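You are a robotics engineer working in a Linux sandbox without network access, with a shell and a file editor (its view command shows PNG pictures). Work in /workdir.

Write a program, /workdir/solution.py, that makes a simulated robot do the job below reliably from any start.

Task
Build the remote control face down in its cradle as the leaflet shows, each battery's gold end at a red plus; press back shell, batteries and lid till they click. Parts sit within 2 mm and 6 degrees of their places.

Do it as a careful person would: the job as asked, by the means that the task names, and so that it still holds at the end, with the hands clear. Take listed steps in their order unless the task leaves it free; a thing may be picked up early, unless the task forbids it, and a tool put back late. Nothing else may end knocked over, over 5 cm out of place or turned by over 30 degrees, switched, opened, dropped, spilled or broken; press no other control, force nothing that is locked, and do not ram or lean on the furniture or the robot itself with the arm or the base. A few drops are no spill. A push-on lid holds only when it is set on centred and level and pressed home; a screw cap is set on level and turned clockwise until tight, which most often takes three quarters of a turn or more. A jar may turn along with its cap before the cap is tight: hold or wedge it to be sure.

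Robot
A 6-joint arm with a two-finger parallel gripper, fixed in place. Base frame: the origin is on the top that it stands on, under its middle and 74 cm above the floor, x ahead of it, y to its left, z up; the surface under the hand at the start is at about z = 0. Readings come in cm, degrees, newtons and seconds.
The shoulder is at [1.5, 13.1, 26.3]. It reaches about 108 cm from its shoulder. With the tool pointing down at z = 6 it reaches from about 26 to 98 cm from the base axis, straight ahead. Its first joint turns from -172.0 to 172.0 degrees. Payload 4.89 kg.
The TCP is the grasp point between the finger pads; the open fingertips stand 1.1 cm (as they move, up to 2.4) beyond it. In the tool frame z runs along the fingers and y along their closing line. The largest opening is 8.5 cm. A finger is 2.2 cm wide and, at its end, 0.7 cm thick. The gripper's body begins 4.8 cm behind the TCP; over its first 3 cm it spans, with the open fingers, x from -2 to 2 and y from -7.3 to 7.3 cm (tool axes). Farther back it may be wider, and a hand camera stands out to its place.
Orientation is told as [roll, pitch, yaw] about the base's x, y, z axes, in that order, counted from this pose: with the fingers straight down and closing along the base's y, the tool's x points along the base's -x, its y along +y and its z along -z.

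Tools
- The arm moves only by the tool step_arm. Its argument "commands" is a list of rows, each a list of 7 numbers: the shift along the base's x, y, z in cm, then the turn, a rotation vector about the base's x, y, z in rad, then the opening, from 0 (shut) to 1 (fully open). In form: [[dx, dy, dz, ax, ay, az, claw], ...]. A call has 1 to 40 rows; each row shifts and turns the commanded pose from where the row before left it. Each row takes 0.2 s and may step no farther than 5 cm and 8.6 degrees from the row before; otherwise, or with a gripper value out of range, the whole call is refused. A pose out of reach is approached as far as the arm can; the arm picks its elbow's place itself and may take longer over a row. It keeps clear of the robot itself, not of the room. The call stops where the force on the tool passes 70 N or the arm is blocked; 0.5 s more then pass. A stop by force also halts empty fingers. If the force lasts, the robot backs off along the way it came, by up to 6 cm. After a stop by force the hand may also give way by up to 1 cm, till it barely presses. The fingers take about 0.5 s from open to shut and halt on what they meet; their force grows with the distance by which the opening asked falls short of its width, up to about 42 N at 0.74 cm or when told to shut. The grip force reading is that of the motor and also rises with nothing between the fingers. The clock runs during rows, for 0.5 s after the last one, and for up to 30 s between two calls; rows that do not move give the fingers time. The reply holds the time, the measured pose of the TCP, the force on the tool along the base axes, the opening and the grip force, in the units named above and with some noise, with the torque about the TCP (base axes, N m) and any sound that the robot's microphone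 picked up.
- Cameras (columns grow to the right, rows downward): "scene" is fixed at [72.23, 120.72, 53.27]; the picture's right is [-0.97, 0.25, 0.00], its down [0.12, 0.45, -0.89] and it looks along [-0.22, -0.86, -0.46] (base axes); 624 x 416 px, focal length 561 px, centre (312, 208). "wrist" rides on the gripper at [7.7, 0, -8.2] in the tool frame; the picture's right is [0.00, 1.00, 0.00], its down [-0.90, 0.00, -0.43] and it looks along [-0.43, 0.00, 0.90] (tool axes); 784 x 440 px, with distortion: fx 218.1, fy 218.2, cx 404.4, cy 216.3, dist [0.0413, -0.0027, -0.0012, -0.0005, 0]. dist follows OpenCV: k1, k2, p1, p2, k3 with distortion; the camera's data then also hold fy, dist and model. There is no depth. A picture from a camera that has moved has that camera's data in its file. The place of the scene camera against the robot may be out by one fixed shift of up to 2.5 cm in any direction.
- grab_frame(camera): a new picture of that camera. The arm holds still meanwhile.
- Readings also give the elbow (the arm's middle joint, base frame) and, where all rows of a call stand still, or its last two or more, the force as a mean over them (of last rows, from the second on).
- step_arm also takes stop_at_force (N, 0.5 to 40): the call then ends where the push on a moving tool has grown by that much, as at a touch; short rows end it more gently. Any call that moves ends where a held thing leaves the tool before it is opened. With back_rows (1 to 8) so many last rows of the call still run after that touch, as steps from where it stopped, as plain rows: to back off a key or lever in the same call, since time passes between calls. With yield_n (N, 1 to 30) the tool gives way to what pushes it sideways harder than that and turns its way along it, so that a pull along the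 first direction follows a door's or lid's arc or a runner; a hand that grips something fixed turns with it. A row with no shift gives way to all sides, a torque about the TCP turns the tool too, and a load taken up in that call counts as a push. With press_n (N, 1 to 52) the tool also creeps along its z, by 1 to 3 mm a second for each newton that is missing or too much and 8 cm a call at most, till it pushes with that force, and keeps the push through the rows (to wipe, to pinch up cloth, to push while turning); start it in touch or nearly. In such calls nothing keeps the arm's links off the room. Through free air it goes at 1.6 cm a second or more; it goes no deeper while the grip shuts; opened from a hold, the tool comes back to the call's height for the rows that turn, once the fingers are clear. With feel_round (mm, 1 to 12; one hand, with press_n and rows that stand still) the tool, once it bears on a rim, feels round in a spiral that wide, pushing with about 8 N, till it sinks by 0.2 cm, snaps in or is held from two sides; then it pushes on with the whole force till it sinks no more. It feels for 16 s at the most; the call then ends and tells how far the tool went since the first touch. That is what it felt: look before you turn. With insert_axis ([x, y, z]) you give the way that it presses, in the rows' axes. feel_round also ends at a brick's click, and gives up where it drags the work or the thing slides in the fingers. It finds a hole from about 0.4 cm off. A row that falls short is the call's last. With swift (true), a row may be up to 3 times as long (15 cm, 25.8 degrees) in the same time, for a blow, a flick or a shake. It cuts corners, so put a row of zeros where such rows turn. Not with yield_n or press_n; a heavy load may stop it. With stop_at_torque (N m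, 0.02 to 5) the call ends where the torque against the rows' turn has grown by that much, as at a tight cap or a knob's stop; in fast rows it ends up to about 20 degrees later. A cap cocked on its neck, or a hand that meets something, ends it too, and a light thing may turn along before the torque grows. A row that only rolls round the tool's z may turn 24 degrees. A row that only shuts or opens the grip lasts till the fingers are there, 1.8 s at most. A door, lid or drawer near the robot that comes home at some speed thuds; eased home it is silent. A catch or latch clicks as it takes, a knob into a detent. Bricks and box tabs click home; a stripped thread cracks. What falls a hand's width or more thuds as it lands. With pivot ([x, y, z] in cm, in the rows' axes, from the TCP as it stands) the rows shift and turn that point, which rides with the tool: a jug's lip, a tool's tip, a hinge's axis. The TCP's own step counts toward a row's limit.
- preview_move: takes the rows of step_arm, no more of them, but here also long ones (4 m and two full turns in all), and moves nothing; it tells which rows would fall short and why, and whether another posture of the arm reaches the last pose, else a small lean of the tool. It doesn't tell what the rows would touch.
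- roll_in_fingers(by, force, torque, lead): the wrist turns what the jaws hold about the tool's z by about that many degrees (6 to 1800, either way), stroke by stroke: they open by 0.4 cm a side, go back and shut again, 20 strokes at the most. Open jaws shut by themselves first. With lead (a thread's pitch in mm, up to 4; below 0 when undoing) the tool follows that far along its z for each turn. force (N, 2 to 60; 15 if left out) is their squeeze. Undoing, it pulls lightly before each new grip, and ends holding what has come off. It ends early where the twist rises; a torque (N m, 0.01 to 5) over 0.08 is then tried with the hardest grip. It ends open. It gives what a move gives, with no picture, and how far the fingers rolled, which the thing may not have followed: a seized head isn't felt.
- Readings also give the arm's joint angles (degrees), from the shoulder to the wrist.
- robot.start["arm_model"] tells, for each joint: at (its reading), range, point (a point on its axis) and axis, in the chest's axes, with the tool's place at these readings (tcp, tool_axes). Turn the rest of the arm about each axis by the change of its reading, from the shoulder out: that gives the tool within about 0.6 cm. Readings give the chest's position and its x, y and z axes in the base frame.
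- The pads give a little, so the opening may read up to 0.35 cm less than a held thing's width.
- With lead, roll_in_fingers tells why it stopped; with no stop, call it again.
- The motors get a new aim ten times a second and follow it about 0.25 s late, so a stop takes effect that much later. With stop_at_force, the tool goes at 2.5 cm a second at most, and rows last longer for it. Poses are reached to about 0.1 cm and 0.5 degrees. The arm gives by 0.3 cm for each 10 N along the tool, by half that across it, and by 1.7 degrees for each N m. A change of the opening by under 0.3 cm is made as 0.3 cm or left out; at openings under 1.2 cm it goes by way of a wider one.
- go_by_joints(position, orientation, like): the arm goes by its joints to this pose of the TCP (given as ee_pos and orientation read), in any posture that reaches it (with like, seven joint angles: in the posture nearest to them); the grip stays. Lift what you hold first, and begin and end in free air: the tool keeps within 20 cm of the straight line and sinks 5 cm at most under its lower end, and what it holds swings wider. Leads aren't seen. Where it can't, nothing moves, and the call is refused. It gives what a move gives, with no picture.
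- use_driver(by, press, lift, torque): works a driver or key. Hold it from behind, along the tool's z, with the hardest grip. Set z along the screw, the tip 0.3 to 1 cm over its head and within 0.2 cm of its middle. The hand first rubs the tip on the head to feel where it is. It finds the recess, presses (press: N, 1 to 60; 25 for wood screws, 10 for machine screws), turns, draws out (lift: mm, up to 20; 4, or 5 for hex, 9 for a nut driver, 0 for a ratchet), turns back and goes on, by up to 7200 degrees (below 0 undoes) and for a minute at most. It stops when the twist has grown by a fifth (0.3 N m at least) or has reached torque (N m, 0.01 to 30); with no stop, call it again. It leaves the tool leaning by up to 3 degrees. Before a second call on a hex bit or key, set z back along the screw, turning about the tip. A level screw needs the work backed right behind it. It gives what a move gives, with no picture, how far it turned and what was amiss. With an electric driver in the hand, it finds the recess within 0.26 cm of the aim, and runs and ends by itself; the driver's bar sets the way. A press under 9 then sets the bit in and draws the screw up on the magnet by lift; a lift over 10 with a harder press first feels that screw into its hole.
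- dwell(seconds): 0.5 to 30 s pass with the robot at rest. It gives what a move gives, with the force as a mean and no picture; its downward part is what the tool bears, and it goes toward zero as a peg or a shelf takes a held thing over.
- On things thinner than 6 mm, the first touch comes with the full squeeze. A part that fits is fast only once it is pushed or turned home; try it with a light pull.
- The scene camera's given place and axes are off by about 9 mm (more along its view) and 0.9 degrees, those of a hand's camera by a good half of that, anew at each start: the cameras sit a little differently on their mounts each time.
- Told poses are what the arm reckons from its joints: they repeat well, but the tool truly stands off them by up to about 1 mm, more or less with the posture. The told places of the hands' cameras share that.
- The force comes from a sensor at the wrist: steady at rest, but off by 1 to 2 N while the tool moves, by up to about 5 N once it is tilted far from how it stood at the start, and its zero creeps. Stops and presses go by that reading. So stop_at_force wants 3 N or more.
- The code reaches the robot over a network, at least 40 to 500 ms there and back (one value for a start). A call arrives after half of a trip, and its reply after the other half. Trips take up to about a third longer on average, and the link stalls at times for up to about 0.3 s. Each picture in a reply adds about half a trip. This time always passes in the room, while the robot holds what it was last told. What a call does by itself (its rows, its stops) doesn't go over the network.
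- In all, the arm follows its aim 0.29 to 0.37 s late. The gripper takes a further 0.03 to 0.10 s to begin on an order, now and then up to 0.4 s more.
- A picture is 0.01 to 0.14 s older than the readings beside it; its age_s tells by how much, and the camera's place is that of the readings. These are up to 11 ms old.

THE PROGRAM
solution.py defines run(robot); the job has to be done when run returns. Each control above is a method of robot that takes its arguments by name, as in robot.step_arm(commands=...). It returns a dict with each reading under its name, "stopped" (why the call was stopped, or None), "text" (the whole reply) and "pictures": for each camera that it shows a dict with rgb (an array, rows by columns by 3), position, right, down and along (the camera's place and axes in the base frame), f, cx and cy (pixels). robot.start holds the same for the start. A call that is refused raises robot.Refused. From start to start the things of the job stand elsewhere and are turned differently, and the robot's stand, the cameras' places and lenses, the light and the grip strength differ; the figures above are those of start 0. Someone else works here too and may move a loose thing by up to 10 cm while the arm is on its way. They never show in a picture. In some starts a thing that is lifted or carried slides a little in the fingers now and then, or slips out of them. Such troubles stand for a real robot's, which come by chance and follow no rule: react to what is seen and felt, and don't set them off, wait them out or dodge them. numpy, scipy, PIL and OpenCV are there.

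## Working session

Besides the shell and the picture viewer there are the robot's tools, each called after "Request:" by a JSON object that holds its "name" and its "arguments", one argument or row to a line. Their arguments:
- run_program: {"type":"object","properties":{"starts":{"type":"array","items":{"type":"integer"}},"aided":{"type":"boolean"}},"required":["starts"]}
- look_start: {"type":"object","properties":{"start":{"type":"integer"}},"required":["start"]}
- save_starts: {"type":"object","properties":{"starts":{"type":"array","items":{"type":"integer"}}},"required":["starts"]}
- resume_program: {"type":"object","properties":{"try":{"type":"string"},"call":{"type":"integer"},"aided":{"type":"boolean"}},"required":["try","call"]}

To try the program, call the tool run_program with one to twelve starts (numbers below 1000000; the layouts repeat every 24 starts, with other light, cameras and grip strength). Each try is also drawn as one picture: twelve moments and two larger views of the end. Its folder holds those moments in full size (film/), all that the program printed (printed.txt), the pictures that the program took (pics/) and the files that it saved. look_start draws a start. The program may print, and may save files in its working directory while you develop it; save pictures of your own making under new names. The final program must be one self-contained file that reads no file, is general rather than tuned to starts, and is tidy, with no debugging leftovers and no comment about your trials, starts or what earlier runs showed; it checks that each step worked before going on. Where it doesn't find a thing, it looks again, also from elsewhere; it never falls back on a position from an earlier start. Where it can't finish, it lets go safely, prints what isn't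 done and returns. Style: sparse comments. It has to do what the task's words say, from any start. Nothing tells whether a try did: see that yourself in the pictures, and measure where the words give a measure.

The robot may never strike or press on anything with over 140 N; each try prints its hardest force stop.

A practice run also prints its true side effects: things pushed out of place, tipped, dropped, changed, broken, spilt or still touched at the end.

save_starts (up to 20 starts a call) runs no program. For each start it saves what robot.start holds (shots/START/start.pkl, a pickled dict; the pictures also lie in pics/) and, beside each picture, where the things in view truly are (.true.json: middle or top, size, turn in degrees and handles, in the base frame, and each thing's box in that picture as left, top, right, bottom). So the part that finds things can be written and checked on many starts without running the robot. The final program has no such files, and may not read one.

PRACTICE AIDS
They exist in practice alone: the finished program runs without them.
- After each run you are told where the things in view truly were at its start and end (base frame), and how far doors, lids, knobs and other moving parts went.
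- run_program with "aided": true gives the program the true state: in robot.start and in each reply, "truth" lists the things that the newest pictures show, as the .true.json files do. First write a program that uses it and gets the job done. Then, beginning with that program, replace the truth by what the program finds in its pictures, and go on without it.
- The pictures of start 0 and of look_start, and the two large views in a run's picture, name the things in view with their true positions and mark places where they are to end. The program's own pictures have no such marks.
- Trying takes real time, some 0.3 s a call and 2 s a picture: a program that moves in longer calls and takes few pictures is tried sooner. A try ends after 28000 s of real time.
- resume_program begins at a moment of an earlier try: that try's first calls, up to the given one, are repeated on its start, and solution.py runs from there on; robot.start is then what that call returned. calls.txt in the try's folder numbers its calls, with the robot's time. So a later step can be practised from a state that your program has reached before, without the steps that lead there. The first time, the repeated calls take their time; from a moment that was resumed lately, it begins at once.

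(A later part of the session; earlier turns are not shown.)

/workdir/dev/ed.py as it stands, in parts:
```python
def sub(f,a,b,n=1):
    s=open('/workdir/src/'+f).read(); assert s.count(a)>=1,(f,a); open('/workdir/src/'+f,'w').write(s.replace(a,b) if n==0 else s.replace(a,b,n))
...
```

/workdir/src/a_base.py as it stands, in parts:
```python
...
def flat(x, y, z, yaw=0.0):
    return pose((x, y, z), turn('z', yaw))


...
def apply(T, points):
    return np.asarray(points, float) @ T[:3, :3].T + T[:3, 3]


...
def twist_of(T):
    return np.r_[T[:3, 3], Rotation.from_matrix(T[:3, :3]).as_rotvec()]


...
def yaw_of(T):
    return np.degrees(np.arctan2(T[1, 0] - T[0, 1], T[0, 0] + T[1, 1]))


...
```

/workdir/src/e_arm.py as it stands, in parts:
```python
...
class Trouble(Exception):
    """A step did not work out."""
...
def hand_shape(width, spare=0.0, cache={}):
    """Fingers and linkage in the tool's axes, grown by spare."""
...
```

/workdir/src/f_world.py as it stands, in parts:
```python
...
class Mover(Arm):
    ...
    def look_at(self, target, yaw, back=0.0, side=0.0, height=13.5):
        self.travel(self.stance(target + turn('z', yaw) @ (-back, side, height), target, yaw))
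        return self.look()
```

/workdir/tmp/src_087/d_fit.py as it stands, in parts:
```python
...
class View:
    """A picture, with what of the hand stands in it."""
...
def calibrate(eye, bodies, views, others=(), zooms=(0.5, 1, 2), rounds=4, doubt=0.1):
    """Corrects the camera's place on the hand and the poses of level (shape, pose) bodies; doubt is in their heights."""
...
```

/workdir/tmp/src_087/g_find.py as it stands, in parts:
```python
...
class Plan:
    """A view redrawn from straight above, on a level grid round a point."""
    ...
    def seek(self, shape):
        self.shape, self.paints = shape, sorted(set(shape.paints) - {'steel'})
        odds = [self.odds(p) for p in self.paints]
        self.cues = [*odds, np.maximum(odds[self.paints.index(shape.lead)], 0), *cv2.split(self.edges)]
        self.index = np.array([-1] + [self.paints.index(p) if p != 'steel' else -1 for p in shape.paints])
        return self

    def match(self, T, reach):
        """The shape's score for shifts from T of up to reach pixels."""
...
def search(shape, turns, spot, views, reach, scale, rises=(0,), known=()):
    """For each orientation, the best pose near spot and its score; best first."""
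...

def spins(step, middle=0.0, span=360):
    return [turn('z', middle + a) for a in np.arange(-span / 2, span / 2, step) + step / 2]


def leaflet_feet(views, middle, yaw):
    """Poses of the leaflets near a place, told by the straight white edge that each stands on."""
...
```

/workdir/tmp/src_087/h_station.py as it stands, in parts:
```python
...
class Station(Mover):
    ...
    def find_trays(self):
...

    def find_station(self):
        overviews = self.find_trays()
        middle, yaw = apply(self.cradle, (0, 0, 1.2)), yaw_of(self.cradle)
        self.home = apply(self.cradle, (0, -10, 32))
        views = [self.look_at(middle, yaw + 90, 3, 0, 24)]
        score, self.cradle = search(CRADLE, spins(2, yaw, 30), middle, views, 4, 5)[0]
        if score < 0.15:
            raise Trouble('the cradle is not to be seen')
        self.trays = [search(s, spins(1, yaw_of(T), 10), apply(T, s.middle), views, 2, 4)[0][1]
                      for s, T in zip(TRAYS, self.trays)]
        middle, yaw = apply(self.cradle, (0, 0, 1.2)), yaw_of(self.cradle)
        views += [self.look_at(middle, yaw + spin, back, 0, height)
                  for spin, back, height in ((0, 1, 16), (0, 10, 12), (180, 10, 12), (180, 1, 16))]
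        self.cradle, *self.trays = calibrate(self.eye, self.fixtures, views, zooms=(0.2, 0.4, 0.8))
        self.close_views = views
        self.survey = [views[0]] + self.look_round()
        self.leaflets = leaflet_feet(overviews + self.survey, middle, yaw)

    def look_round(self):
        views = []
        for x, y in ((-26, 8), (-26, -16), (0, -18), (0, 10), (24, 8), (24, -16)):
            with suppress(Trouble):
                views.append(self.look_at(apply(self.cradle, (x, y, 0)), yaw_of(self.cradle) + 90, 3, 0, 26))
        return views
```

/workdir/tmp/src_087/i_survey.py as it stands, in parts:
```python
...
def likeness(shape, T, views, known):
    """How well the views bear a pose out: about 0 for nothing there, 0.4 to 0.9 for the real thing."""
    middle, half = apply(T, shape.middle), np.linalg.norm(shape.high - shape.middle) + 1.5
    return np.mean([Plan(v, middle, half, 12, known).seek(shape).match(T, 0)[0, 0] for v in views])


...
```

```bash
cd /workdir && cat src/l_job.py
```

```text
from k_hands import *  # dev


# ---------------------------------------------------------------- the job

class Step:
    """A part, what it goes into and its seat there. rim: the height at which it may first meet something;
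    floor: the least height for the fingertips; tops: points on it, with the tool's yaw, to feel or press it at;
    proud: how far it stands out till it is clicked home."""

    def __init__(self, name, into, seat, rim, floor, *tops, proud=0.0):
        self.name, self.into, self.seat, self.rim, self.floor, self.proud = name, into, seat, rim, floor, proud
        self.tops = [downward(*top) for top in tops]


CASE_STEPS = (
    Step('front shell', 'cradle', flat(0, 0, 1.6), 2.17, 0, (-1.5, -5.5, 0.2, 90), (1.5, -5.5, 0.2, 90), (0, 5.5, 0.2, 90)),
    Step('display frame', 'front shell', flat(0, 5.0, 0.2), 0.66, 0.33, (0, 0, 0.12, 90)),
    Step('display', 'front shell', flat(0, 5.0, 0.3), 0.6, 0.63, (0, 0, 0.33, 90)),
    Step('rocker', 'front shell', flat(-PITCH[0], 0.963, -0.26), 0.46, 0.68, (0.3, 0, 0.87, 90)),
    Step('power key', 'front shell', flat(PITCH[0], 1.941, -0.26), 0.46, 0.68, (-0.3, -0.3, 0.87, 90)),
    Step('key mat', 'front shell', flat(0, -0.014, -0.26), 0.46, 0.68, (0.3, -1, 0.87, 90)),
    Step('infrared window', 'front shell', flat(0, 7.69, 0.2), 0.94, 0.9, (0, 0.3, 1.2, 0)),
    Step('circuit board', 'front shell', flat(0, 1.725, 0.65), 1.25, 1.19, (0, -5.0, 0.17, 0), (0, 3.5, 0.17, 0)),
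    Step('back shell', 'front shell', flat(0, 0, 0.58), 1.35, 0, (0, 0, 1.65, 90), proud=0.12))
WINDOW_STEP = CASE_STEPS[6]
HIDES = {'circuit board': CASE_STEPS[2:7], 'back shell': CASE_STEPS[7:8]}
LID_STEP = Step('battery lid', 'back shell', flat(0, BAY, 1.45), 1.6, 1.74, (0, 0, 0.2, 90), proud=0.12)


def battery_step(name, side, plus):
    """side: which half of the bay; plus: the end of that half that has the red plus."""
    return Step(name, 'back shell', flat(0.71 * side, BAY, 0.87, 90 - 90 * plus), 2.1, 1.76,
                (-0.3 * side * plus, 0, 0.53, 90), proud=0.42)


class Builder(Hands):
    def __init__(self, robot):
        super().__init__(robot)
        self.unsure = False

    def base(self, step):
        return self.cradle if step.into == 'cradle' else self.parts[step.into].pose

    def seat(self, step):
        return self.base(step) @ step.seat

    def lower(self, step):
        """Lowers the held part towards its seat as far as the fingers may go; tells whether it got there."""
        def tool_at(z):
            return self.base(step) @ raised(step.seat, z - step.seat[2, 3]) @ inv(self.hold)

        rest = step.seat[2, 3] + step.proud
        self.carry(tool_at(step.rim + 1.8))
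        self.check_hold(around(self.scene(), self.seat(step)[:3, 3], 6))
        tips = tip_height(step.seat @ inv(self.hold), self.width)
        end = max(step.seat[2, 3] + step.floor - tips, rest - 0.1)
        self.settle(tool_at(max(step.rim + 0.15, end + 0.03)))
        if end < step.rim:
            self.creep(raised(self.tool, tool_at(end)[2, 3] - self.tool[2, 3]), 4)
        high = self.tool[2, 3] - tool_at(max(end, rest))[2, 3]
        if high > 0.2: log('!stuck', high)  # dev
        return end >= step.rim or high < 0.2

    def put(self, step):
        """Sets the held part in; tells whether it went down freely."""
        part = self.held
        freely = any(self.lower(step) for _ in range(3 if part.shape is BOARD else 1))
        if not freely:
            self.follow([self.aim] * 2, rest=0, press_n=8, feel_round=3)
            log(self.reply.get('the tool went since the first touch'), str(self.reply['stopped'])[:40])  # dev
            self.aim = self.tool
        log('put', inv(self.seat(step)) @ self.tool @ self.hold, self.reply['ft_force'])  # dev
        self.let_go()
        return freely

    def sighted(self, step, rise):
        """The likeness and pose of the part, taken to lie level at so much above its seat."""
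        part, seat = self.parts[step.name], raised(self.seat(step), rise)
        part.pose, self.opening = seat, FULL
        over = raised(pose(seat[:3, 3], downward(0, 0, 0, swing_and_yaw(self.aim)[1])[:3, :3]), 5.5)
        views = self.look_over(over, ((-3, 3.5), (-3, -3.5), (-7, 0)))
        P = refine(part.shape, seat, views, self.near(part), zooms_for(part), LEVEL)
        score = likeness(part.shape, P, views, [])
        log('sighted', score, inv(seat) @ P)  # dev
        snap(views[-1], [(part.shape, P)])  # dev
        return score, P

    def touch(self, T, opening=0.0):
        """Brings the fingertips down on the point of a pose; gives how much higher than that they meet something."""
        return self.come_down(min((backed(T @ flat(0, 0, 0, a), tip_of(opening)) for a in (0, 180)),
                                  key=lambda P: self.awkward(P, opening) + gap(P, self.aim)[1] / 90), opening)

    def height(self, T):
        height = self.touch(T)
        self.back_off()
        return height

    def press_home(self, step, leeway):
        """Presses harder and harder till the part clicks; tells whether it is home."""
        top = self.seat(step) @ step.tops[0]
        if self.touch(top) < step.proud + 0.12 + leeway:
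            for force in (20, 32, 44) if self.parts[step.name].shape is BATTERY else (32, 44, 52):
                if not self.clicked:
                    self.follow([self.aim] * 4, rest=0, press_n=force)
                    log('press', force, tip_height(self.tool, 0) - top[2, 3], self.reply['ft_force'])  # dev
        sunk = self.tool[2, 3] < backed(top, tip_of(0))[2, 3] + 0.05
        self.back_off()
        return self.clicked and sunk or abs(self.height(top)) < (0.15 + leeway if self.clicked else 0.04)

    def coax(self, step, radius):
        """Drags a part that sits a little off into its seat under a light press, and rubs it round there."""
        part, seat = self.parts[step.name], self.seat(step)
        here = flat(*part.pose[:2, 3], seat[2, 3], yaw_of(part.pose))
        self.touch(raised(here @ step.tops[0], step.proud + 0.3))
        goal = seat @ inv(here) @ self.aim
        ring = [pose((x, y, 0)) @ goal for x, y in disc(radius, n=12)]
        self.follow(self.line(self.aim, goal, 0.08) + ring + ring[:4] + [goal], press_n=4)
        log('!coax', inv(seat) @ here, self.tool[2, 3] - goal[2, 3])  # dev
        self.aim = self.tool
        self.back_off()

    def at_seat(self, step):
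        """Whether the part lies in or on its seat, roughly."""
        part, seat = self.parts[step.name], self.seat(step)
        for spin in (0, 180) if part.twofold else (0,):
            P = spun(part.shape, part.pose, spin)
            far, askew = gap(P, seat)
            if far < 1.2 and askew < 30:
                part.pose = P
                return True
        return False

    def is_placed(self, step, P, leeway):
        seat = self.seat(step)
        play = 0.45 if self.parts[step.name].shape in (FRONT, BATTERY) else 0.17 + leeway
        return np.linalg.norm((P - seat)[:2, 3]) < play and gap(P, seat)[1] < 4.5

    def is_down(self, step, P, leeway):
        """Feels whether a part that is seen at P is down in its seat; what has to click is pressed home."""
        part = self.parts[step.name]
        if part.shape is FRONT:
            heights = [self.height(P @ top) for top in step.tops]
            return np.ptp(heights) < 0.09 + leeway and abs(np.mean(heights)) < 0.33 + leeway
        if step.proud:
            return self.press_home(step, leeway)
        heights = [self.height(self.seat(step) @ top) for top in step.tops]
        if min(heights) < -0.3:
            raise Trouble(f'the {part.name} is not in its seat')
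        return np.abs(heights).max() < 0.075 + leeway

    def secure(self, step, felt):
        """Checks that the part sits in its seat and helps it in; tells whether that came about.
        felt: its height is known to be right, so that a clear sight of it will do."""
        part = self.parts[step.name]
        for k, radius in enumerate((0.15, 0.25, 0.3, None)):
            score, P = self.sighted(step, step.proud * (not self.clicked))
            if score > 0.12 and self.is_placed(step, P, 0.02 * k):
                if felt and k == 0 and score > 0.48 or self.is_down(step, P, 0.02 * k):
                    part.pose = P if part.shape is FRONT else self.seat(step)
                    return True
            part.pose = P
            seen = self.find(part, [part.middle]) or score > 0.12
            if not (seen and radius and self.at_seat(step)):
                return False
            self.coax(step, radius)

    def confirm(self, step, felt=False):
        """Marks the part as built in if it is; the board counts only if it has not pushed the window out."""
        part = self.parts[step.name]
        part.seated = False
        part.seated = self.secure(step, felt) and (part.shape is not BOARD or self.confirm(WINDOW_STEP, True))
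        return part.seated

    def gauge(self):
        """Sets the camera right against the seated front shell, whose height is felt."""
        front = self.parts['front shell']
        rise = self.touch(front.pose @ downward(0, -5.5, 0.2, 90), 2.5)
        self.back_off()
        self.opening, views = FULL, []
        for yaw in (0, 180):
            for x, y, z in ((0, 2, 4.2), (0, -4, 7), (6, -3, 6), (7, 4, 4.2), (-2, 6, 5.5)):
                T = front.pose @ flat(0, y, 0, yaw) @ downward(x, 0, z, 0)
                if self.room(T) > 1:
                    self.travel(T)
                    views.append(self.look())
        old = self.eye.fix.copy()  # dev
        front.pose, = calibrate(self.eye, [(FRONT, raised(front.pose, rise))], views, self.fixtures,
                                (0.3, 0.6, 1.2, 1.2), doubt=1e-4)
        log('gauge', len(views), rise, twist_of(inv(old) @ self.eye.fix) * (1, 1, 1, 57.3, 57.3, 57.3), inv(self.cradle) @ front.pose)  # dev
        self.cradle, *self.trays = [refine(s, flat(*T[:2, 3], 0, yaw_of(T)), self.close_views, (), (0.4, 0.8), LEVEL)
                                    for s, T in self.fixtures]

    def orient(self, part, grip, spin):
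        """Settles which face of the infrared window is the outer one, from views along it."""
        over = raised(spun(WINDOW, part.pose, spin) @ grip.pose, 3.2)
        views = self.look_over(over, ((0, 0), (-3, 0), (2, 0)))
        T, clear = outward(part.pose, views + part.views, self.near(part))
        log('outward', T, clear)  # dev
        part.pose = spun(WINDOW, part.pose, 180 * (gap(T, part.pose)[1] > 90))

    def attempt(self, step):
        part = self.parts[step.name]
        if self.clear_round(part, 0):
            return
        plan = self.choose(part, self.seat(step), part.twofold)
        if plan and part.shape is WINDOW:
            if self.at_seat(step):
                part.pose = spun(WINDOW, part.pose, 180)
            else:
                self.orient(part, *plan[:2])
            plan = self.choose(part, self.seat(step), False)
        if not plan:
            self.free(part)
            return
        grip, spin, wide = plan
        part.pose, self.clicked = spun(part.shape, part.pose, spin), False
        self.take(part, grip, wide)
        self.confirm(step, self.put(step) and part.shape is BOARD)

    def get_clear(self):
        """Sets down what is held and lifts the hand."""
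        if self.held:
            with suppress(Trouble):
                self.put_back()
        if self.held:
            self.let_go()
        self.rise_to(HIGH + 0.5)

    def on_the_work(self, part):
        front = self.parts['front shell']
        return front.seated and (np.abs(apply(inv(front.pose), part.middle)[:2]) < (3.5, 9)).all()

    def review(self, steps):
        """Checks that a stray part has not upset what was built in, before that is covered."""
        for step in steps:
            with suppress(*FAULTS):
                self.confirm(step)
            log('!review', step.name, self.parts[step.name].seated)  # dev
            if not self.parts[step.name].seated:
                self.fit_in(step)
        self.unsure = False

    def fit_in(self, step):
        checkpoint(self, step.name)  # dev
        part, hidden, troubled = self.parts[step.name], HIDES.get(step.name, ()), False
        self.clicked = False
        for k in range(20):
            self.locate(part)
            astray = self.on_the_work(part)
            self.unsure |= astray
            if hidden and self.unsure and not astray:
                self.review(hidden)
                continue
            in_the_way = astray and not self.clicked and any(k % 4 == 3 or not self.parts[s.name].seated for s in hidden)
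            try:
                if not (in_the_way and self.shift(part)):
                    (self.confirm if troubled and self.at_seat(step) else self.attempt)(step)
                troubled = False
            except FAULTS as trouble:
                log('!TROUBLE', trouble)  # dev
                self.get_clear()
                troubled = True
            if part.seated:
                return
        raise Trouble(f'the {part.name} does not go in')

    def battery_steps(self):
        """Reads which end of each half of the bay has the red plus. The half nearer to the batteries comes first."""
        back, sides = self.parts['back shell'].pose, SIDES[::-1]
        view = self.look_at(apply(back, (0, BAY, 0.36)), yaw_of(back) + 90, 1, 0, 14)
        marks = apply(back, [[(0.71 * side, BAY + 1.45 * end, 0.36) for end in SIDES] for side in sides])
        green = tints(view.sample(*view.project(marks), 1.0)[0])[..., 2]
        log('plus', green)  # dev
        return [battery_step(f'{n} battery', side, SIDES[k]) for n, side, k in zip(('first', 'second'), sides, green.argmin(1))]

    def build(self):
        self.find_station()
        self.take_stock()
        self.fit_in(CASE_STEPS[0])
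        self.gauge()
        for step in CASE_STEPS[1:]:
            self.fit_in(step)
        for step in (*self.battery_steps(), LID_STEP):
            self.fit_in(step)


def run(robot):
    builder = Builder(robot)
    builder = BUILDER[0] if BUILDER else builder  # dev
    try:
        builder.build()
        print('The remote control is built.')
    except FAULTS as trouble:
        left = [name for name, part in builder.parts.items() if not part.seated and part.shape is not FILTER]
        log('!STOPPED', trouble)  # dev
        print(f'Stopped: {trouble}. Not built in: {", ".join(left)}.')
    with suppress(*FAULTS):
        builder.get_clear()
        builder.move(raised(builder.aim, 10))
```

```bash
cd /workdir && grep -n "def likeness" -A22 src/*.py | head -40; grep -n "def look\b\|def look(" -A16 src/*.py; grep -n "def look_at" -A16 src/*.py; grep -n "CRADLE\|TRAYS" src/c_parts.py
```

```text
src/i_survey.py:79:def likeness(shape, T, views, known):
src/i_survey.py-80-    """How well the views bear a pose out: about 0 for nothing there, 0.4 to 0.9 for the real thing."""
src/i_survey.py-81-    middle, half = apply(T, shape.middle), np.linalg.norm(shape.high - shape.middle) + 1.5
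src/i_survey.py-82-    return np.mean([Plan(v, middle, half, 12, known).seek(shape).match(T, 0)[0, 0] for v in views])
src/i_survey.py-83-
src/i_survey.py-84-
src/i_survey.py-85-def unexplained(shape, poses, views, others):
src/i_survey.py-86-    """For each of some rival poses, how much of the pictures it leaves unexplained."""
src/i_survey.py-87-    points = np.vstack([apply(T, shape.corners) for T in poses])
src/i_survey.py-88-    rests = np.full(len(poses), 1e-6)
src/i_survey.py-89-    for view in views:
src/i_survey.py-90-        patch = Patch(view, points, 2 if np.ptp(points, axis=0).max() < 8 else 1, 6)
src/i_survey.py-91-        for i, T in enumerate(poses if patch.inner.any() else ()):
src/i_survey.py-92-            rest = patch.image - blur(patch.colours(patch.draw([(shape, T), *others])[0]), patch.sigma)
src/i_survey.py-93-            rests[i] += np.log1p(total(rest * rest)[patch.inner] / 60).mean()
src/i_survey.py-94-    return rests / len(views)
src/i_survey.py-95-
src/i_survey.py-96-
src/i_survey.py-97-def around(bodies, spot, radius):
src/i_survey.py-98-    return [(s, T) for s, T in bodies
src/i_survey.py-99-            if np.linalg.norm(apply(T, s.middle) - spot) < radius + np.linalg.norm(s.high - s.middle)]
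src/i_survey.py-100-
src/i_survey.py-101-
src/e_arm.py:156:    def look(self):
src/e_arm.py-157-        picture = self.robot.grab_frame(camera='wrist')['pictures']['wrist']
src/e_arm.py-158-        view = View(self.eye, picture)
src/e_arm.py-159-        view.tool, view.width = view.told @ inv(MOUNT), self.width
src/e_arm.py-160-        view.hand = [(hand_shape(self.width, 0.15), view.tool)]
src/e_arm.py-161-        change = 0.5 * (view.tool[:3, 3] - self.tool[:3, 3])
src/e_arm.py-162-        self.bias = self.bias + change
src/e_arm.py-163-        return view
src/f_world.py:133:    def look_at(self, target, yaw, back=0.0, side=0.0, height=13.5):
src/f_world.py-134-        self.travel(self.stance(target + turn('z', yaw) @ (-back, side, height), target, yaw))
src/f_world.py-135-        return self.look()
81:CRADLE, FRONT, BOARD, BACK, BATTERY = cradle_shape(), front_shape(), board_shape(), back_shape(), battery_shape()
95:TRAYS = (wooden(PLANK, *((0.36, 0.46, x, y, 0.8, 1.15) for x in (2.31, 3.33, 6.73, 7.74) for y in (0.42, -2.4))),
```

```bash
cd /workdir && cat > dev/t_station.py <<'EOF'
import sys; sys.path[:0]=['/workdir/src','/workdir/dev']
from ck import *
import time, copy
def load(f):
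    d=pickle.load(open(f,'rb')); eye=d['eye']; eye.fix=np.eye(4); vs=[]
    for rgb,told,tool,w in d['views']:
        v=View.__new__(View); v.eye,v.rgb,v.told,v.tool,v.width,v.cover=eye,rgb,told,tool,w,None; v.hand=[(hand_shape(w,.15),tool)]; vs.append(v)
    return d,eye,vs
def proc(eye,vs,A,B,mode):
    x,y,_=A[:3,3]-B[:3,3]; yaw=np.degrees(np.arctan2(y,x))
    middle=np.r_[(A[:2,3]+B[:2,3])/2,1.2]
    score,cradle=search(CRADLE,spins(2,yaw,80),middle,vs[:1],7,4)[0]
    trays=[search(s,spins(1,yaw_of(T),14),apply(T,s.middle),vs[:1],3,4)[0] for s,T in zip(TRAYS,(A,B))]
    sc=[score]+[t[0] for t in trays]; trays=[t[1] for t in trays]
    fx=lambda:[(CRADLE,cradle),*zip(TRAYS,trays)]
    if mode>=1: cradle,*trays=calibrate(eye,fx(),vs,zooms=(0.12,0.2,0.3),doubt=1e-4)
    cradle,*trays=calibrate(eye,[(s,flat(*T[:2,3],0,yaw_of(T))) for s,T in fx()],vs,zooms=(0.2,0.4,0.8) if mode==0 else (0.4,0.8))
    return sc,cradle,trays
if __name__=='__main__':
  mode=int(sys.argv[1]); files=sorted(glob.glob('/workdir/tmp/st/*.pkl'))
  if len(sys.argv)>2:
    if '/' in sys.argv[2]: a,b=map(int,sys.argv[2].split('/')); files=files[a::b]
    else: files=[f for f in files if any(k in f for k in sys.argv[2:])]
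  for f in files:
    d,eye,vs=load(f); S=int(f.split('start')[-1][:-4]); rng=np.random.default_rng(S)
    tr=d['true'][2] if d['true'] else d['first'][2]
    A,B=[flat(*(T[:2,3]+rng.uniform(-1.5,1.5,2)),0,yaw_of(T)+rng.uniform(-3,3)) for T in tr]
    t=time.time(); sc,c,trays=proc(eye,vs,A,B,mode); t=time.time()-t
    lk=[likeness(s,T,vs[:1],[]) for s,T in [(CRADLE,c),*zip(TRAYS,trays)]]
    e,dc=(twist_of(inv(d['true'][0])@eye.fix)*(1,1,1,57,57,57),inv(d['true'][1])@c) if d['true'] else (np.zeros(6),np.eye(4))
    bad=np.abs(e[:3]).max()>.3 or np.abs(e[3:]).max()>.5 or abs(yaw_of(dc))>1 or abs(c[2,3])>.25 or max(abs(t[2,3]+.15) for t in trays)>.3
    print('BAD' if bad else 'ok ',f[-16:-4],'L%d'%(S%24),e.round(1),dc[:2,3].round(2),round(yaw_of(dc),1),np.round([c[2,3],trays[0][2,3],trays[1][2,3]],2),np.round(sc,2),np.round(lk,2),'%.0fs'%t,flush=True)
EOF
export OMP_NUM_THREADS=1 OPENBLAS_NUM_THREADS=1
K="start188 start197 start149 start189 start180 start129 start162 start190"
(python3 dev/t_station.py 0 $K > tmp/a0.txt 2>&1 &  python3 dev/t_station.py 1 $K > tmp/a1.txt 2>&1; wait); cat tmp/a0.txt; echo; cat tmp/a1.txt
```

```text
ok  069_start129 L9 [-0.   0.1 -0.   0.1  0.1 -0.2] [-0.02 -0.03] 0.4 [-0.07 -0.22 -0.21] [0.56 0.62 0.58] [0.62 0.81 0.76] 2s
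ok  073_start149 L5 [-0.   0.   0.1  0.1  0.1 -0.2] [-0.01  0.02] 0.2 [-0.09 -0.26 -0.18] [0.61 0.72 0.85] [0.65 0.77 0.85] 2s
BAD 079_start162 L18 [-0.4  0.2  0.1  0.5  0.5 -0.8] [-0.   -0.38] 1.0 [ 0.01 -0.3  -0.15] [0.57 0.64 0.48] [0.56 0.77 0.72] 2s
BAD 087_start180 L12 [ 0.2  0.5  0.1  1.1 -1.   1.2] [ 0.12 -0.01] -1.3 [ 0.12 -1.34 -0.16] [0.55 0.67 0.79] [0.56 0.31 0.89] 2s
BAD 092_start188 L20 [0. 0. 0. 0. 0. 0.] [0. 0.] 0.0 [0.64 0.61 0.81] [0.47 0.56 0.65] [0.54 0.8  0.86] 2s
BAD 092_start189 L21 [ 0.  -0.  -0.7 -0.5 -0.5  0.9] [-0.13  0.01] -1.1 [0.57 0.74 0.55] [0.42 0.52 0.5 ] [0.33 0.74 0.84] 2s
ok  092_start190 L22 [-0.   0.   0.1  0.2  0.1 -0.2] [0.01 0.04] 0.1 [-0.07 -0.22 -0.21] [0.46 0.64 0.72] [0.52 0.76 0.89] 2s
ok  092_start197 L5 [-0.  -0.1  0.1 -0.1  0.2 -0.3] [-0.02 -0.  ] 0.1 [-0.06 -0.17 -0.22] [0.56 0.62 0.77] [0.65 0.77 0.85] 2s

ok  069_start129 L9 [-0.   0.1 -0.   0.1  0.1 -0.2] [-0.02 -0.03] 0.4 [-0.07 -0.22 -0.22] [0.56 0.62 0.58] [0.62 0.81 0.76] 3s
ok  073_start149 L5 [-0.   0.   0.1  0.1  0.1 -0.2] [-0.01  0.02] 0.2 [-0.09 -0.26 -0.18] [0.61 0.72 0.85] [0.65 0.77 0.85] 4s
ok  079_start162 L18 [ 0.   0.   0.1  0.1 -0.1 -0. ] [-0.01 -0.04] 0.0 [-0.03 -0.16 -0.15] [0.57 0.64 0.48] [0.67 0.77 0.74] 3s
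ok  087_start180 L12 [ 0.1  0.   0.   0.  -0.3  0.4] [-0.03 -0.01] -0.4 [ 0.03 -0.11 -0.09] [0.55 0.67 0.79] [0.6  0.71 0.91] 4s
ok  092_start188 L20 [0. 0. 0. 0. 0. 0.] [0. 0.] 0.0 [-0.04 -0.18 -0.16] [0.47 0.56 0.65] [0.62 0.81 0.87] 3s
ok  092_start189 L21 [ 0.  -0.   0.1 -0.1 -0.1  0.3] [0.04 0.04] -0.3 [-0.03 -0.15 -0.1 ] [0.42 0.52 0.5 ] [0.54 0.75 0.85] 4s
ok  092_start190 L22 [-0.   0.   0.1  0.2  0.1 -0.2] [0.01 0.04] 0.1 [-0.07 -0.22 -0.21] [0.46 0.64 0.72] [0.52 0.76 0.89] 3s
ok  092_start197 L5 [-0.  -0.1  0.1 -0.1  0.2 -0.3] [-0.02 -0.  ] 0.1 [-0.06 -0.17 -0.22] [0.56 0.62 0.77] [0.65 0.77 0.85] 4s
```

```bash
cd /workdir && export OMP_NUM_THREADS=1 OPENBLAS_NUM_THREADS=1
(python3 dev/t_station.py 1 0/2 > tmp/a0.txt 2>&1 &  python3 dev/t_station.py 1 1/2 > tmp/a1.txt 2>&1; wait); cat tmp/a0.txt tmp/a1.txt | grep -c ok;  cat tmp/a0.txt tmp/a1.txt | grep -v ^ok; python3 - <<'EOF'
import re,numpy as np
L=[l for f in ('a0','a1') for l in open(f'/workdir/tmp/{f}.txt')]
A=np.array([[float(x) for x in re.findall(r'-?\d+\.?\d*',l[l.index('['):])] for l in L])
print(A.min(0));print(A.max(0))
EOF
```

```text
84
[-0.   -0.1  -0.1  -0.1  -0.3  -0.5  -0.04 -0.05 -0.5  -0.15 -0.3  -0.36
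  0.21  0.5   0.48  0.31  0.61  0.67  3.  ]
[ 0.1   0.1   0.1   0.5   0.3   0.4   0.04  0.06  0.6   0.04 -0.09 -0.09
  0.65  0.8   0.91  0.69  0.82  0.92  4.  ]
```

```bash
cd /workdir && cp -r src tmp/src_092 && grep -n "self.home" src/*.py; cat dev/ed.py; cat > tmp/e.py <<'EOF'
from ed import *
lk='''def likeness(shape, T, views, known):
    """How well the views bear a pose out: about 0 for nothing there, 0.4 to 0.9 for the real thing."""
    middle, half = apply(T, shape.middle), np.linalg.norm(shape.high - shape.middle) + 1.5
    return np.mean([Plan(v, middle, half, 12, known).seek(shape).match(T, 0)[0, 0] for v in views])


'''
sub('i_survey.py',lk,'')
sub('g_find.py','def spins(step',lk+'def spins(step')
s=open('/workdir/src/h_station.py').read()
a=s.index('    def find_station(self):'); b=s.index('    def look_round(self):')
s=s[:a]+'''    def measure_fixtures(self, height):
        """Fits cradle, boards and camera to views from close by; tells whether the outcome is sound."""
        middle, yaw = apply(self.cradle, (0, 0, 1.2)), yaw_of(self.cradle)
        self.eye.fix = np.eye(4)
        views = [self.look_at(middle, yaw + 90, 3, 0, height)]
        score, cradle = search(CRADLE, spins(2, yaw, 80), middle, views, 7, 4)[0]
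        if score < 0.15:
            return False
        poses = [cradle] + [search(s, spins(1, yaw_of(T), 14), apply(T, s.middle), views, 3, 4)[0][1]
                            for s, T in zip(TRAYS, self.trays)]
        middle, yaw, shapes = apply(cradle, (0, 0, 1.2)), yaw_of(cradle), (CRADLE, *TRAYS)
        views += [self.look_at(middle, yaw + spin, back, 0, z)
                  for spin, back, z in ((0, 1, 16), (0, 10, 12), (180, 10, 12), (180, 1, 16))]
        for zooms, doubt in (((0.12, 0.2, 0.3), 1e-4), ((0.4, 0.8), 0.1)):
            poses = calibrate(self.eye, list(zip(shapes, poses)), views, zooms=zooms, doubt=doubt)
        if any(abs(T[2, 3]) > 0.55 or likeness(s, T, views[:1], []) < 0.2 for s, T in zip(shapes, poses)):
            log('!station', [T[2, 3] for T in poses])  # dev
            return False
        (self.cradle, *self.trays), self.close_views = poses, views
        return True

    def find_station(self):
        overviews = self.find_trays()
        self.home = apply(self.cradle, (0, -10, 32))
        if not any(self.measure_fixtures(height) for height in (24, 28, 21)):
            raise Trouble('the cradle is not to be seen')
        self.home = apply(self.cradle, (0, -10, 32))
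        self.survey = self.close_views[:1] + self.look_round()
        self.leaflets = leaflet_feet(overviews + self.survey, self.cradle[:3, 3], yaw_of(self.cradle))

'''+s[b:]
open('/workdir/src/h_station.py','w').write(s)
EOF
PYTHONPATH=dev python3 tmp/e.py; cat src/f_world.py
```

```text
src/f_world.py:46:        self.home = np.array([55.0, 5.0, 40.0])
src/f_world.py:96:            yield A, *[pose(T[:3, 3] + share * (self.home - T[:3, 3]), T[:3, :3]) for T in (A, B)], B
src/f_world.py:97:        hub = downward(*self.home, np.degrees(np.arctan2(self.home[1], self.home[0])))
src/f_world.py:121:            at = place + shift * unit(self.home - place)
src/h_station.py:46:        self.home = apply(self.cradle, (0, -10, 32))
def sub(f,a,b,n=1):
    s=open('/workdir/src/'+f).read(); assert s.count(a)>=1,(f,a); open('/workdir/src/'+f,'w').write(s.replace(a,b) if n==0 else s.replace(a,b,n))
def block(f,start,end,new):
    """replace from start up to (not including) end; end None = to the file's end"""
    s=open('/workdir/src/'+f).read(); i=s.index(start); j=len(s) if end is None else s.index(end,i+1)
    open('/workdir/src/'+f,'w').write(s[:i]+new+s[j:])
from e_arm import *  # dev


# ---------------------------------------------------------------- moving about the station

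HIGH, STAND_RADIUS = 5.0, 20.8


def hand_balls(width):
    """Centres and radii of balls that cover the hand, in the tool's axes."""
    tip = tip_of(width)
    pairs = [(0, width / 2 + 0.35, tip - 0.9, 1.3), (0, width / 2 + 0.7, tip - 3, 1.4),
             (0, width / 2 + 1.3, tip - 6, 2.2), (0, 4.6, -8.5, 2.6)]
    return np.array([(x, k * y, z, r) for x, y, z, r in pairs for k in SIDES]
                    + [(0, 0, -11, 4.2), (0, 0, -17, 4.2), (-4.4, 0, -11, 2.8), (8.4, 0, -9.8, 2.2)])


class Relief:
    """The heights of all that is known round a spot."""

    def __init__(self, bodies, spot, half=14, scale=10):
        self.spot, self.scale, self.n = spot, scale, int(half * scale)
        far, n = 600.0, self.n
        back = inv(pose((*spot[:2], far), np.diag([1.0, -1, -1])))
        near = render([(s, back @ T) for s, T in bodies], far * scale, np.array([n, n]), (2 * n + 1, 2 * n + 1))[1]
        self.heights, self.grown = np.maximum(far - 1 / np.maximum(near, 0.5 / far), 0), {}

    def under(self, points, margin=0.1):
        """The greatest height within margin of each point."""
        if margin not in self.grown:
            k = 2 * round(margin * self.scale) + 1
            self.grown[margin] = cv2.dilate(self.heights, cv2.getStructuringElement(cv2.MORPH_ELLIPSE, (k, k)))
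        q = np.clip(np.round((points[..., :2] - self.spot[:2]) * (1, -1) * self.scale) + self.n, 0, 2 * self.n).astype(int)
        return self.grown[margin][q[..., 1], q[..., 0]]

    def clearance(self, points, margin=0.1):
        return (points[..., 2] - self.under(points, margin)).min()


class Mover(Arm):
    """The arm, keeping clear of the leaflets and of what lies on the table."""

    def __init__(self, robot):
        super().__init__(robot)
        self.leaflets, self.load = [], np.zeros((0, 4))
        self.home = np.array([55.0, 5.0, 40.0])

    def margins(self, T, width=None):
        """How far hand, load and wrist are from the leaflets and from the table, and how far the pose is within reach."""
        _, wrist, within = self.posture(T)
        balls = np.vstack([hand_balls(self.opening if width is None else width), self.load])
        points, radii = np.vstack([apply(T, balls[:, :3]), wrist]), np.r_[balls[:, 3], np.full(len(wrist), 5.0)]
        aside = 99.0
        for P in self.leaflets:
            beyond = np.abs(apply(inv(P @ pose(R=turn('x', SLOPE))), points) - (0, 12.8, -7)) - (22, 17.8, 7)
            away = np.linalg.norm(np.maximum(beyond, 0), axis=1) + np.minimum(beyond.max(1), 0)
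            aside = min(aside, (away - radii).min())
        above = min((points[:, 2] - radii)[6:12].min() + 1, wrist[:, 2].min() - 9.5)
        off_stand = (np.hypot(*points[:, :2].T) - radii)[4:12].min() - STAND_RADIUS
        return np.array([aside, above, min(within, off_stand)])

    def room(self, T, width=None):
        aside, above, within = self.margins(T, width)
        return min(aside, above) if within > 0 else -1.0

    def passable(self, stops, *ends):
        """Whether the way through some stops is free; it may be as tight as the ends are, but less so away from them."""
        tight = [(E[:3, 3], self.margins(E) - 0.05) for E in ends]

        def need(T):
            return np.min([(2, 2, 0), *(m + (0.1 * np.linalg.norm(T[:3, 3] - p), 0, 0) for p, m in tight)], 0)

        return all((self.margins(T) > need(T)).all() for T in self.through(*stops, pace=2.0))

    def lowest(self, T, relief=None):
        """The least height of hand and load over the table, or over a relief."""
        balls = np.vstack([hand_balls(self.opening), self.load])
        centres = apply(T, balls[:, :3])
        return (centres[:, 2] - balls[:, 3] - (np.maximum(relief.under(centres, 1.5), 1.2) if relief else 0)).min()

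    def scene(self):
        return []

    def landscape(self, spot, half=28):
        return Relief([b for b in self.scene() if b[0] is not LEAFLET], spot, half, 3)

    def way_out(self, T, hub):
        """A stop near a pose by which the tool gets round the end of a leaflet to a hub."""
        stops = [pose((x, y, 0)) @ T for reach in (6, 12, 20) for x, y in disc(reach, n=24)]
        return next((P for P in [T] + stops if self.passable([T, P, hub], T)), T)

    def ways(self, A, B):
        """The stops of ever longer ways between two poses."""
        yield A, B
        for share in (0.08, 0.2, 0.4, 0.7, 1):
            yield A, *[pose(T[:3, 3] + share * (self.home - T[:3, 3]), T[:3, :3]) for T in (A, B)], B
        hub = downward(*self.home, np.degrees(np.arctan2(self.home[1], self.home[0])))
        yield A, self.way_out(A, hub), hub, self.way_out(B, hub), B

    def travel(self, goal):
        """Goes through free air. Next to a leaflet the fingers wait with opening."""
        wanted = self.opening
        if self.margins(self.aim)[0] < 1:
            self.opening = min(wanted, self.width)
        for attempt in range(3):
            ends = [raised(T, max(HIGH - self.lowest(T), 0)) for T in (self.aim, goal)]
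            stops = next((stops for stops in islice(self.ways(*ends), 2 * attempt, None) if self.passable(stops, *ends)
                          and min(map(self.lowest, self.through(*stops))) > HIGH - 0.2), None)
            if stops is None:
                raise Trouble('no free way for the arm')
            if self.move(*stops, goal):
                if self.opening != wanted:
                    self.grip(wanted)
                return
        raise Trouble('the arm did not get to where it was sent')

    def stance(self, place, target, yaw):
        """A free pose of the tool from which the camera, at about that place, sees the target."""
        relief = self.landscape(place)
        for shift in (0, 2, 4, 7, 11, 16):
            at = place + shift * unit(self.home - place)
            for spin in (0, 30, -30, 60, -60, 180, 90, -90, 135, -135):
                ahead, _, below = turn('z', -yaw - spin) @ (target - at)
                for tip in (0, -10, 10, -22):
                    T = downward(0, 0, 0, yaw + spin, 9 - np.degrees(np.arctan2(ahead, -below)) + tip)
                    T[:3, 3] = at - T[:3, :3] @ MOUNT[:3, 3]
                    x, _, z = apply(inv(T @ MOUNT), target)
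                    if abs(x) < 0.8 * z and T[2, 2] < -0.7 and self.room(T) > 2 \
                            and self.lowest(T) > 3.5 and self.lowest(T, relief) > 0.6:
                        return T
        raise Trouble('no place to look from')

    def look_at(self, target, yaw, back=0.0, side=0.0, height=13.5):
        self.travel(self.stance(target + turn('z', yaw) @ (-back, side, height), target, yaw))
        return self.look()
```

```bash
cd /workdir
dev/R; cat solution.py; python3 -c "
import sys; sys.path[:0]=['src','dev']
import l_job"; df -h . | tail -1
```

```text
import sys; sys.path[:0]=['/workdir/src','/workdir/dev']
from ck import *
def run(robot):
    whole(robot)
/dev/vda        252G   57G   25G  70% /
```

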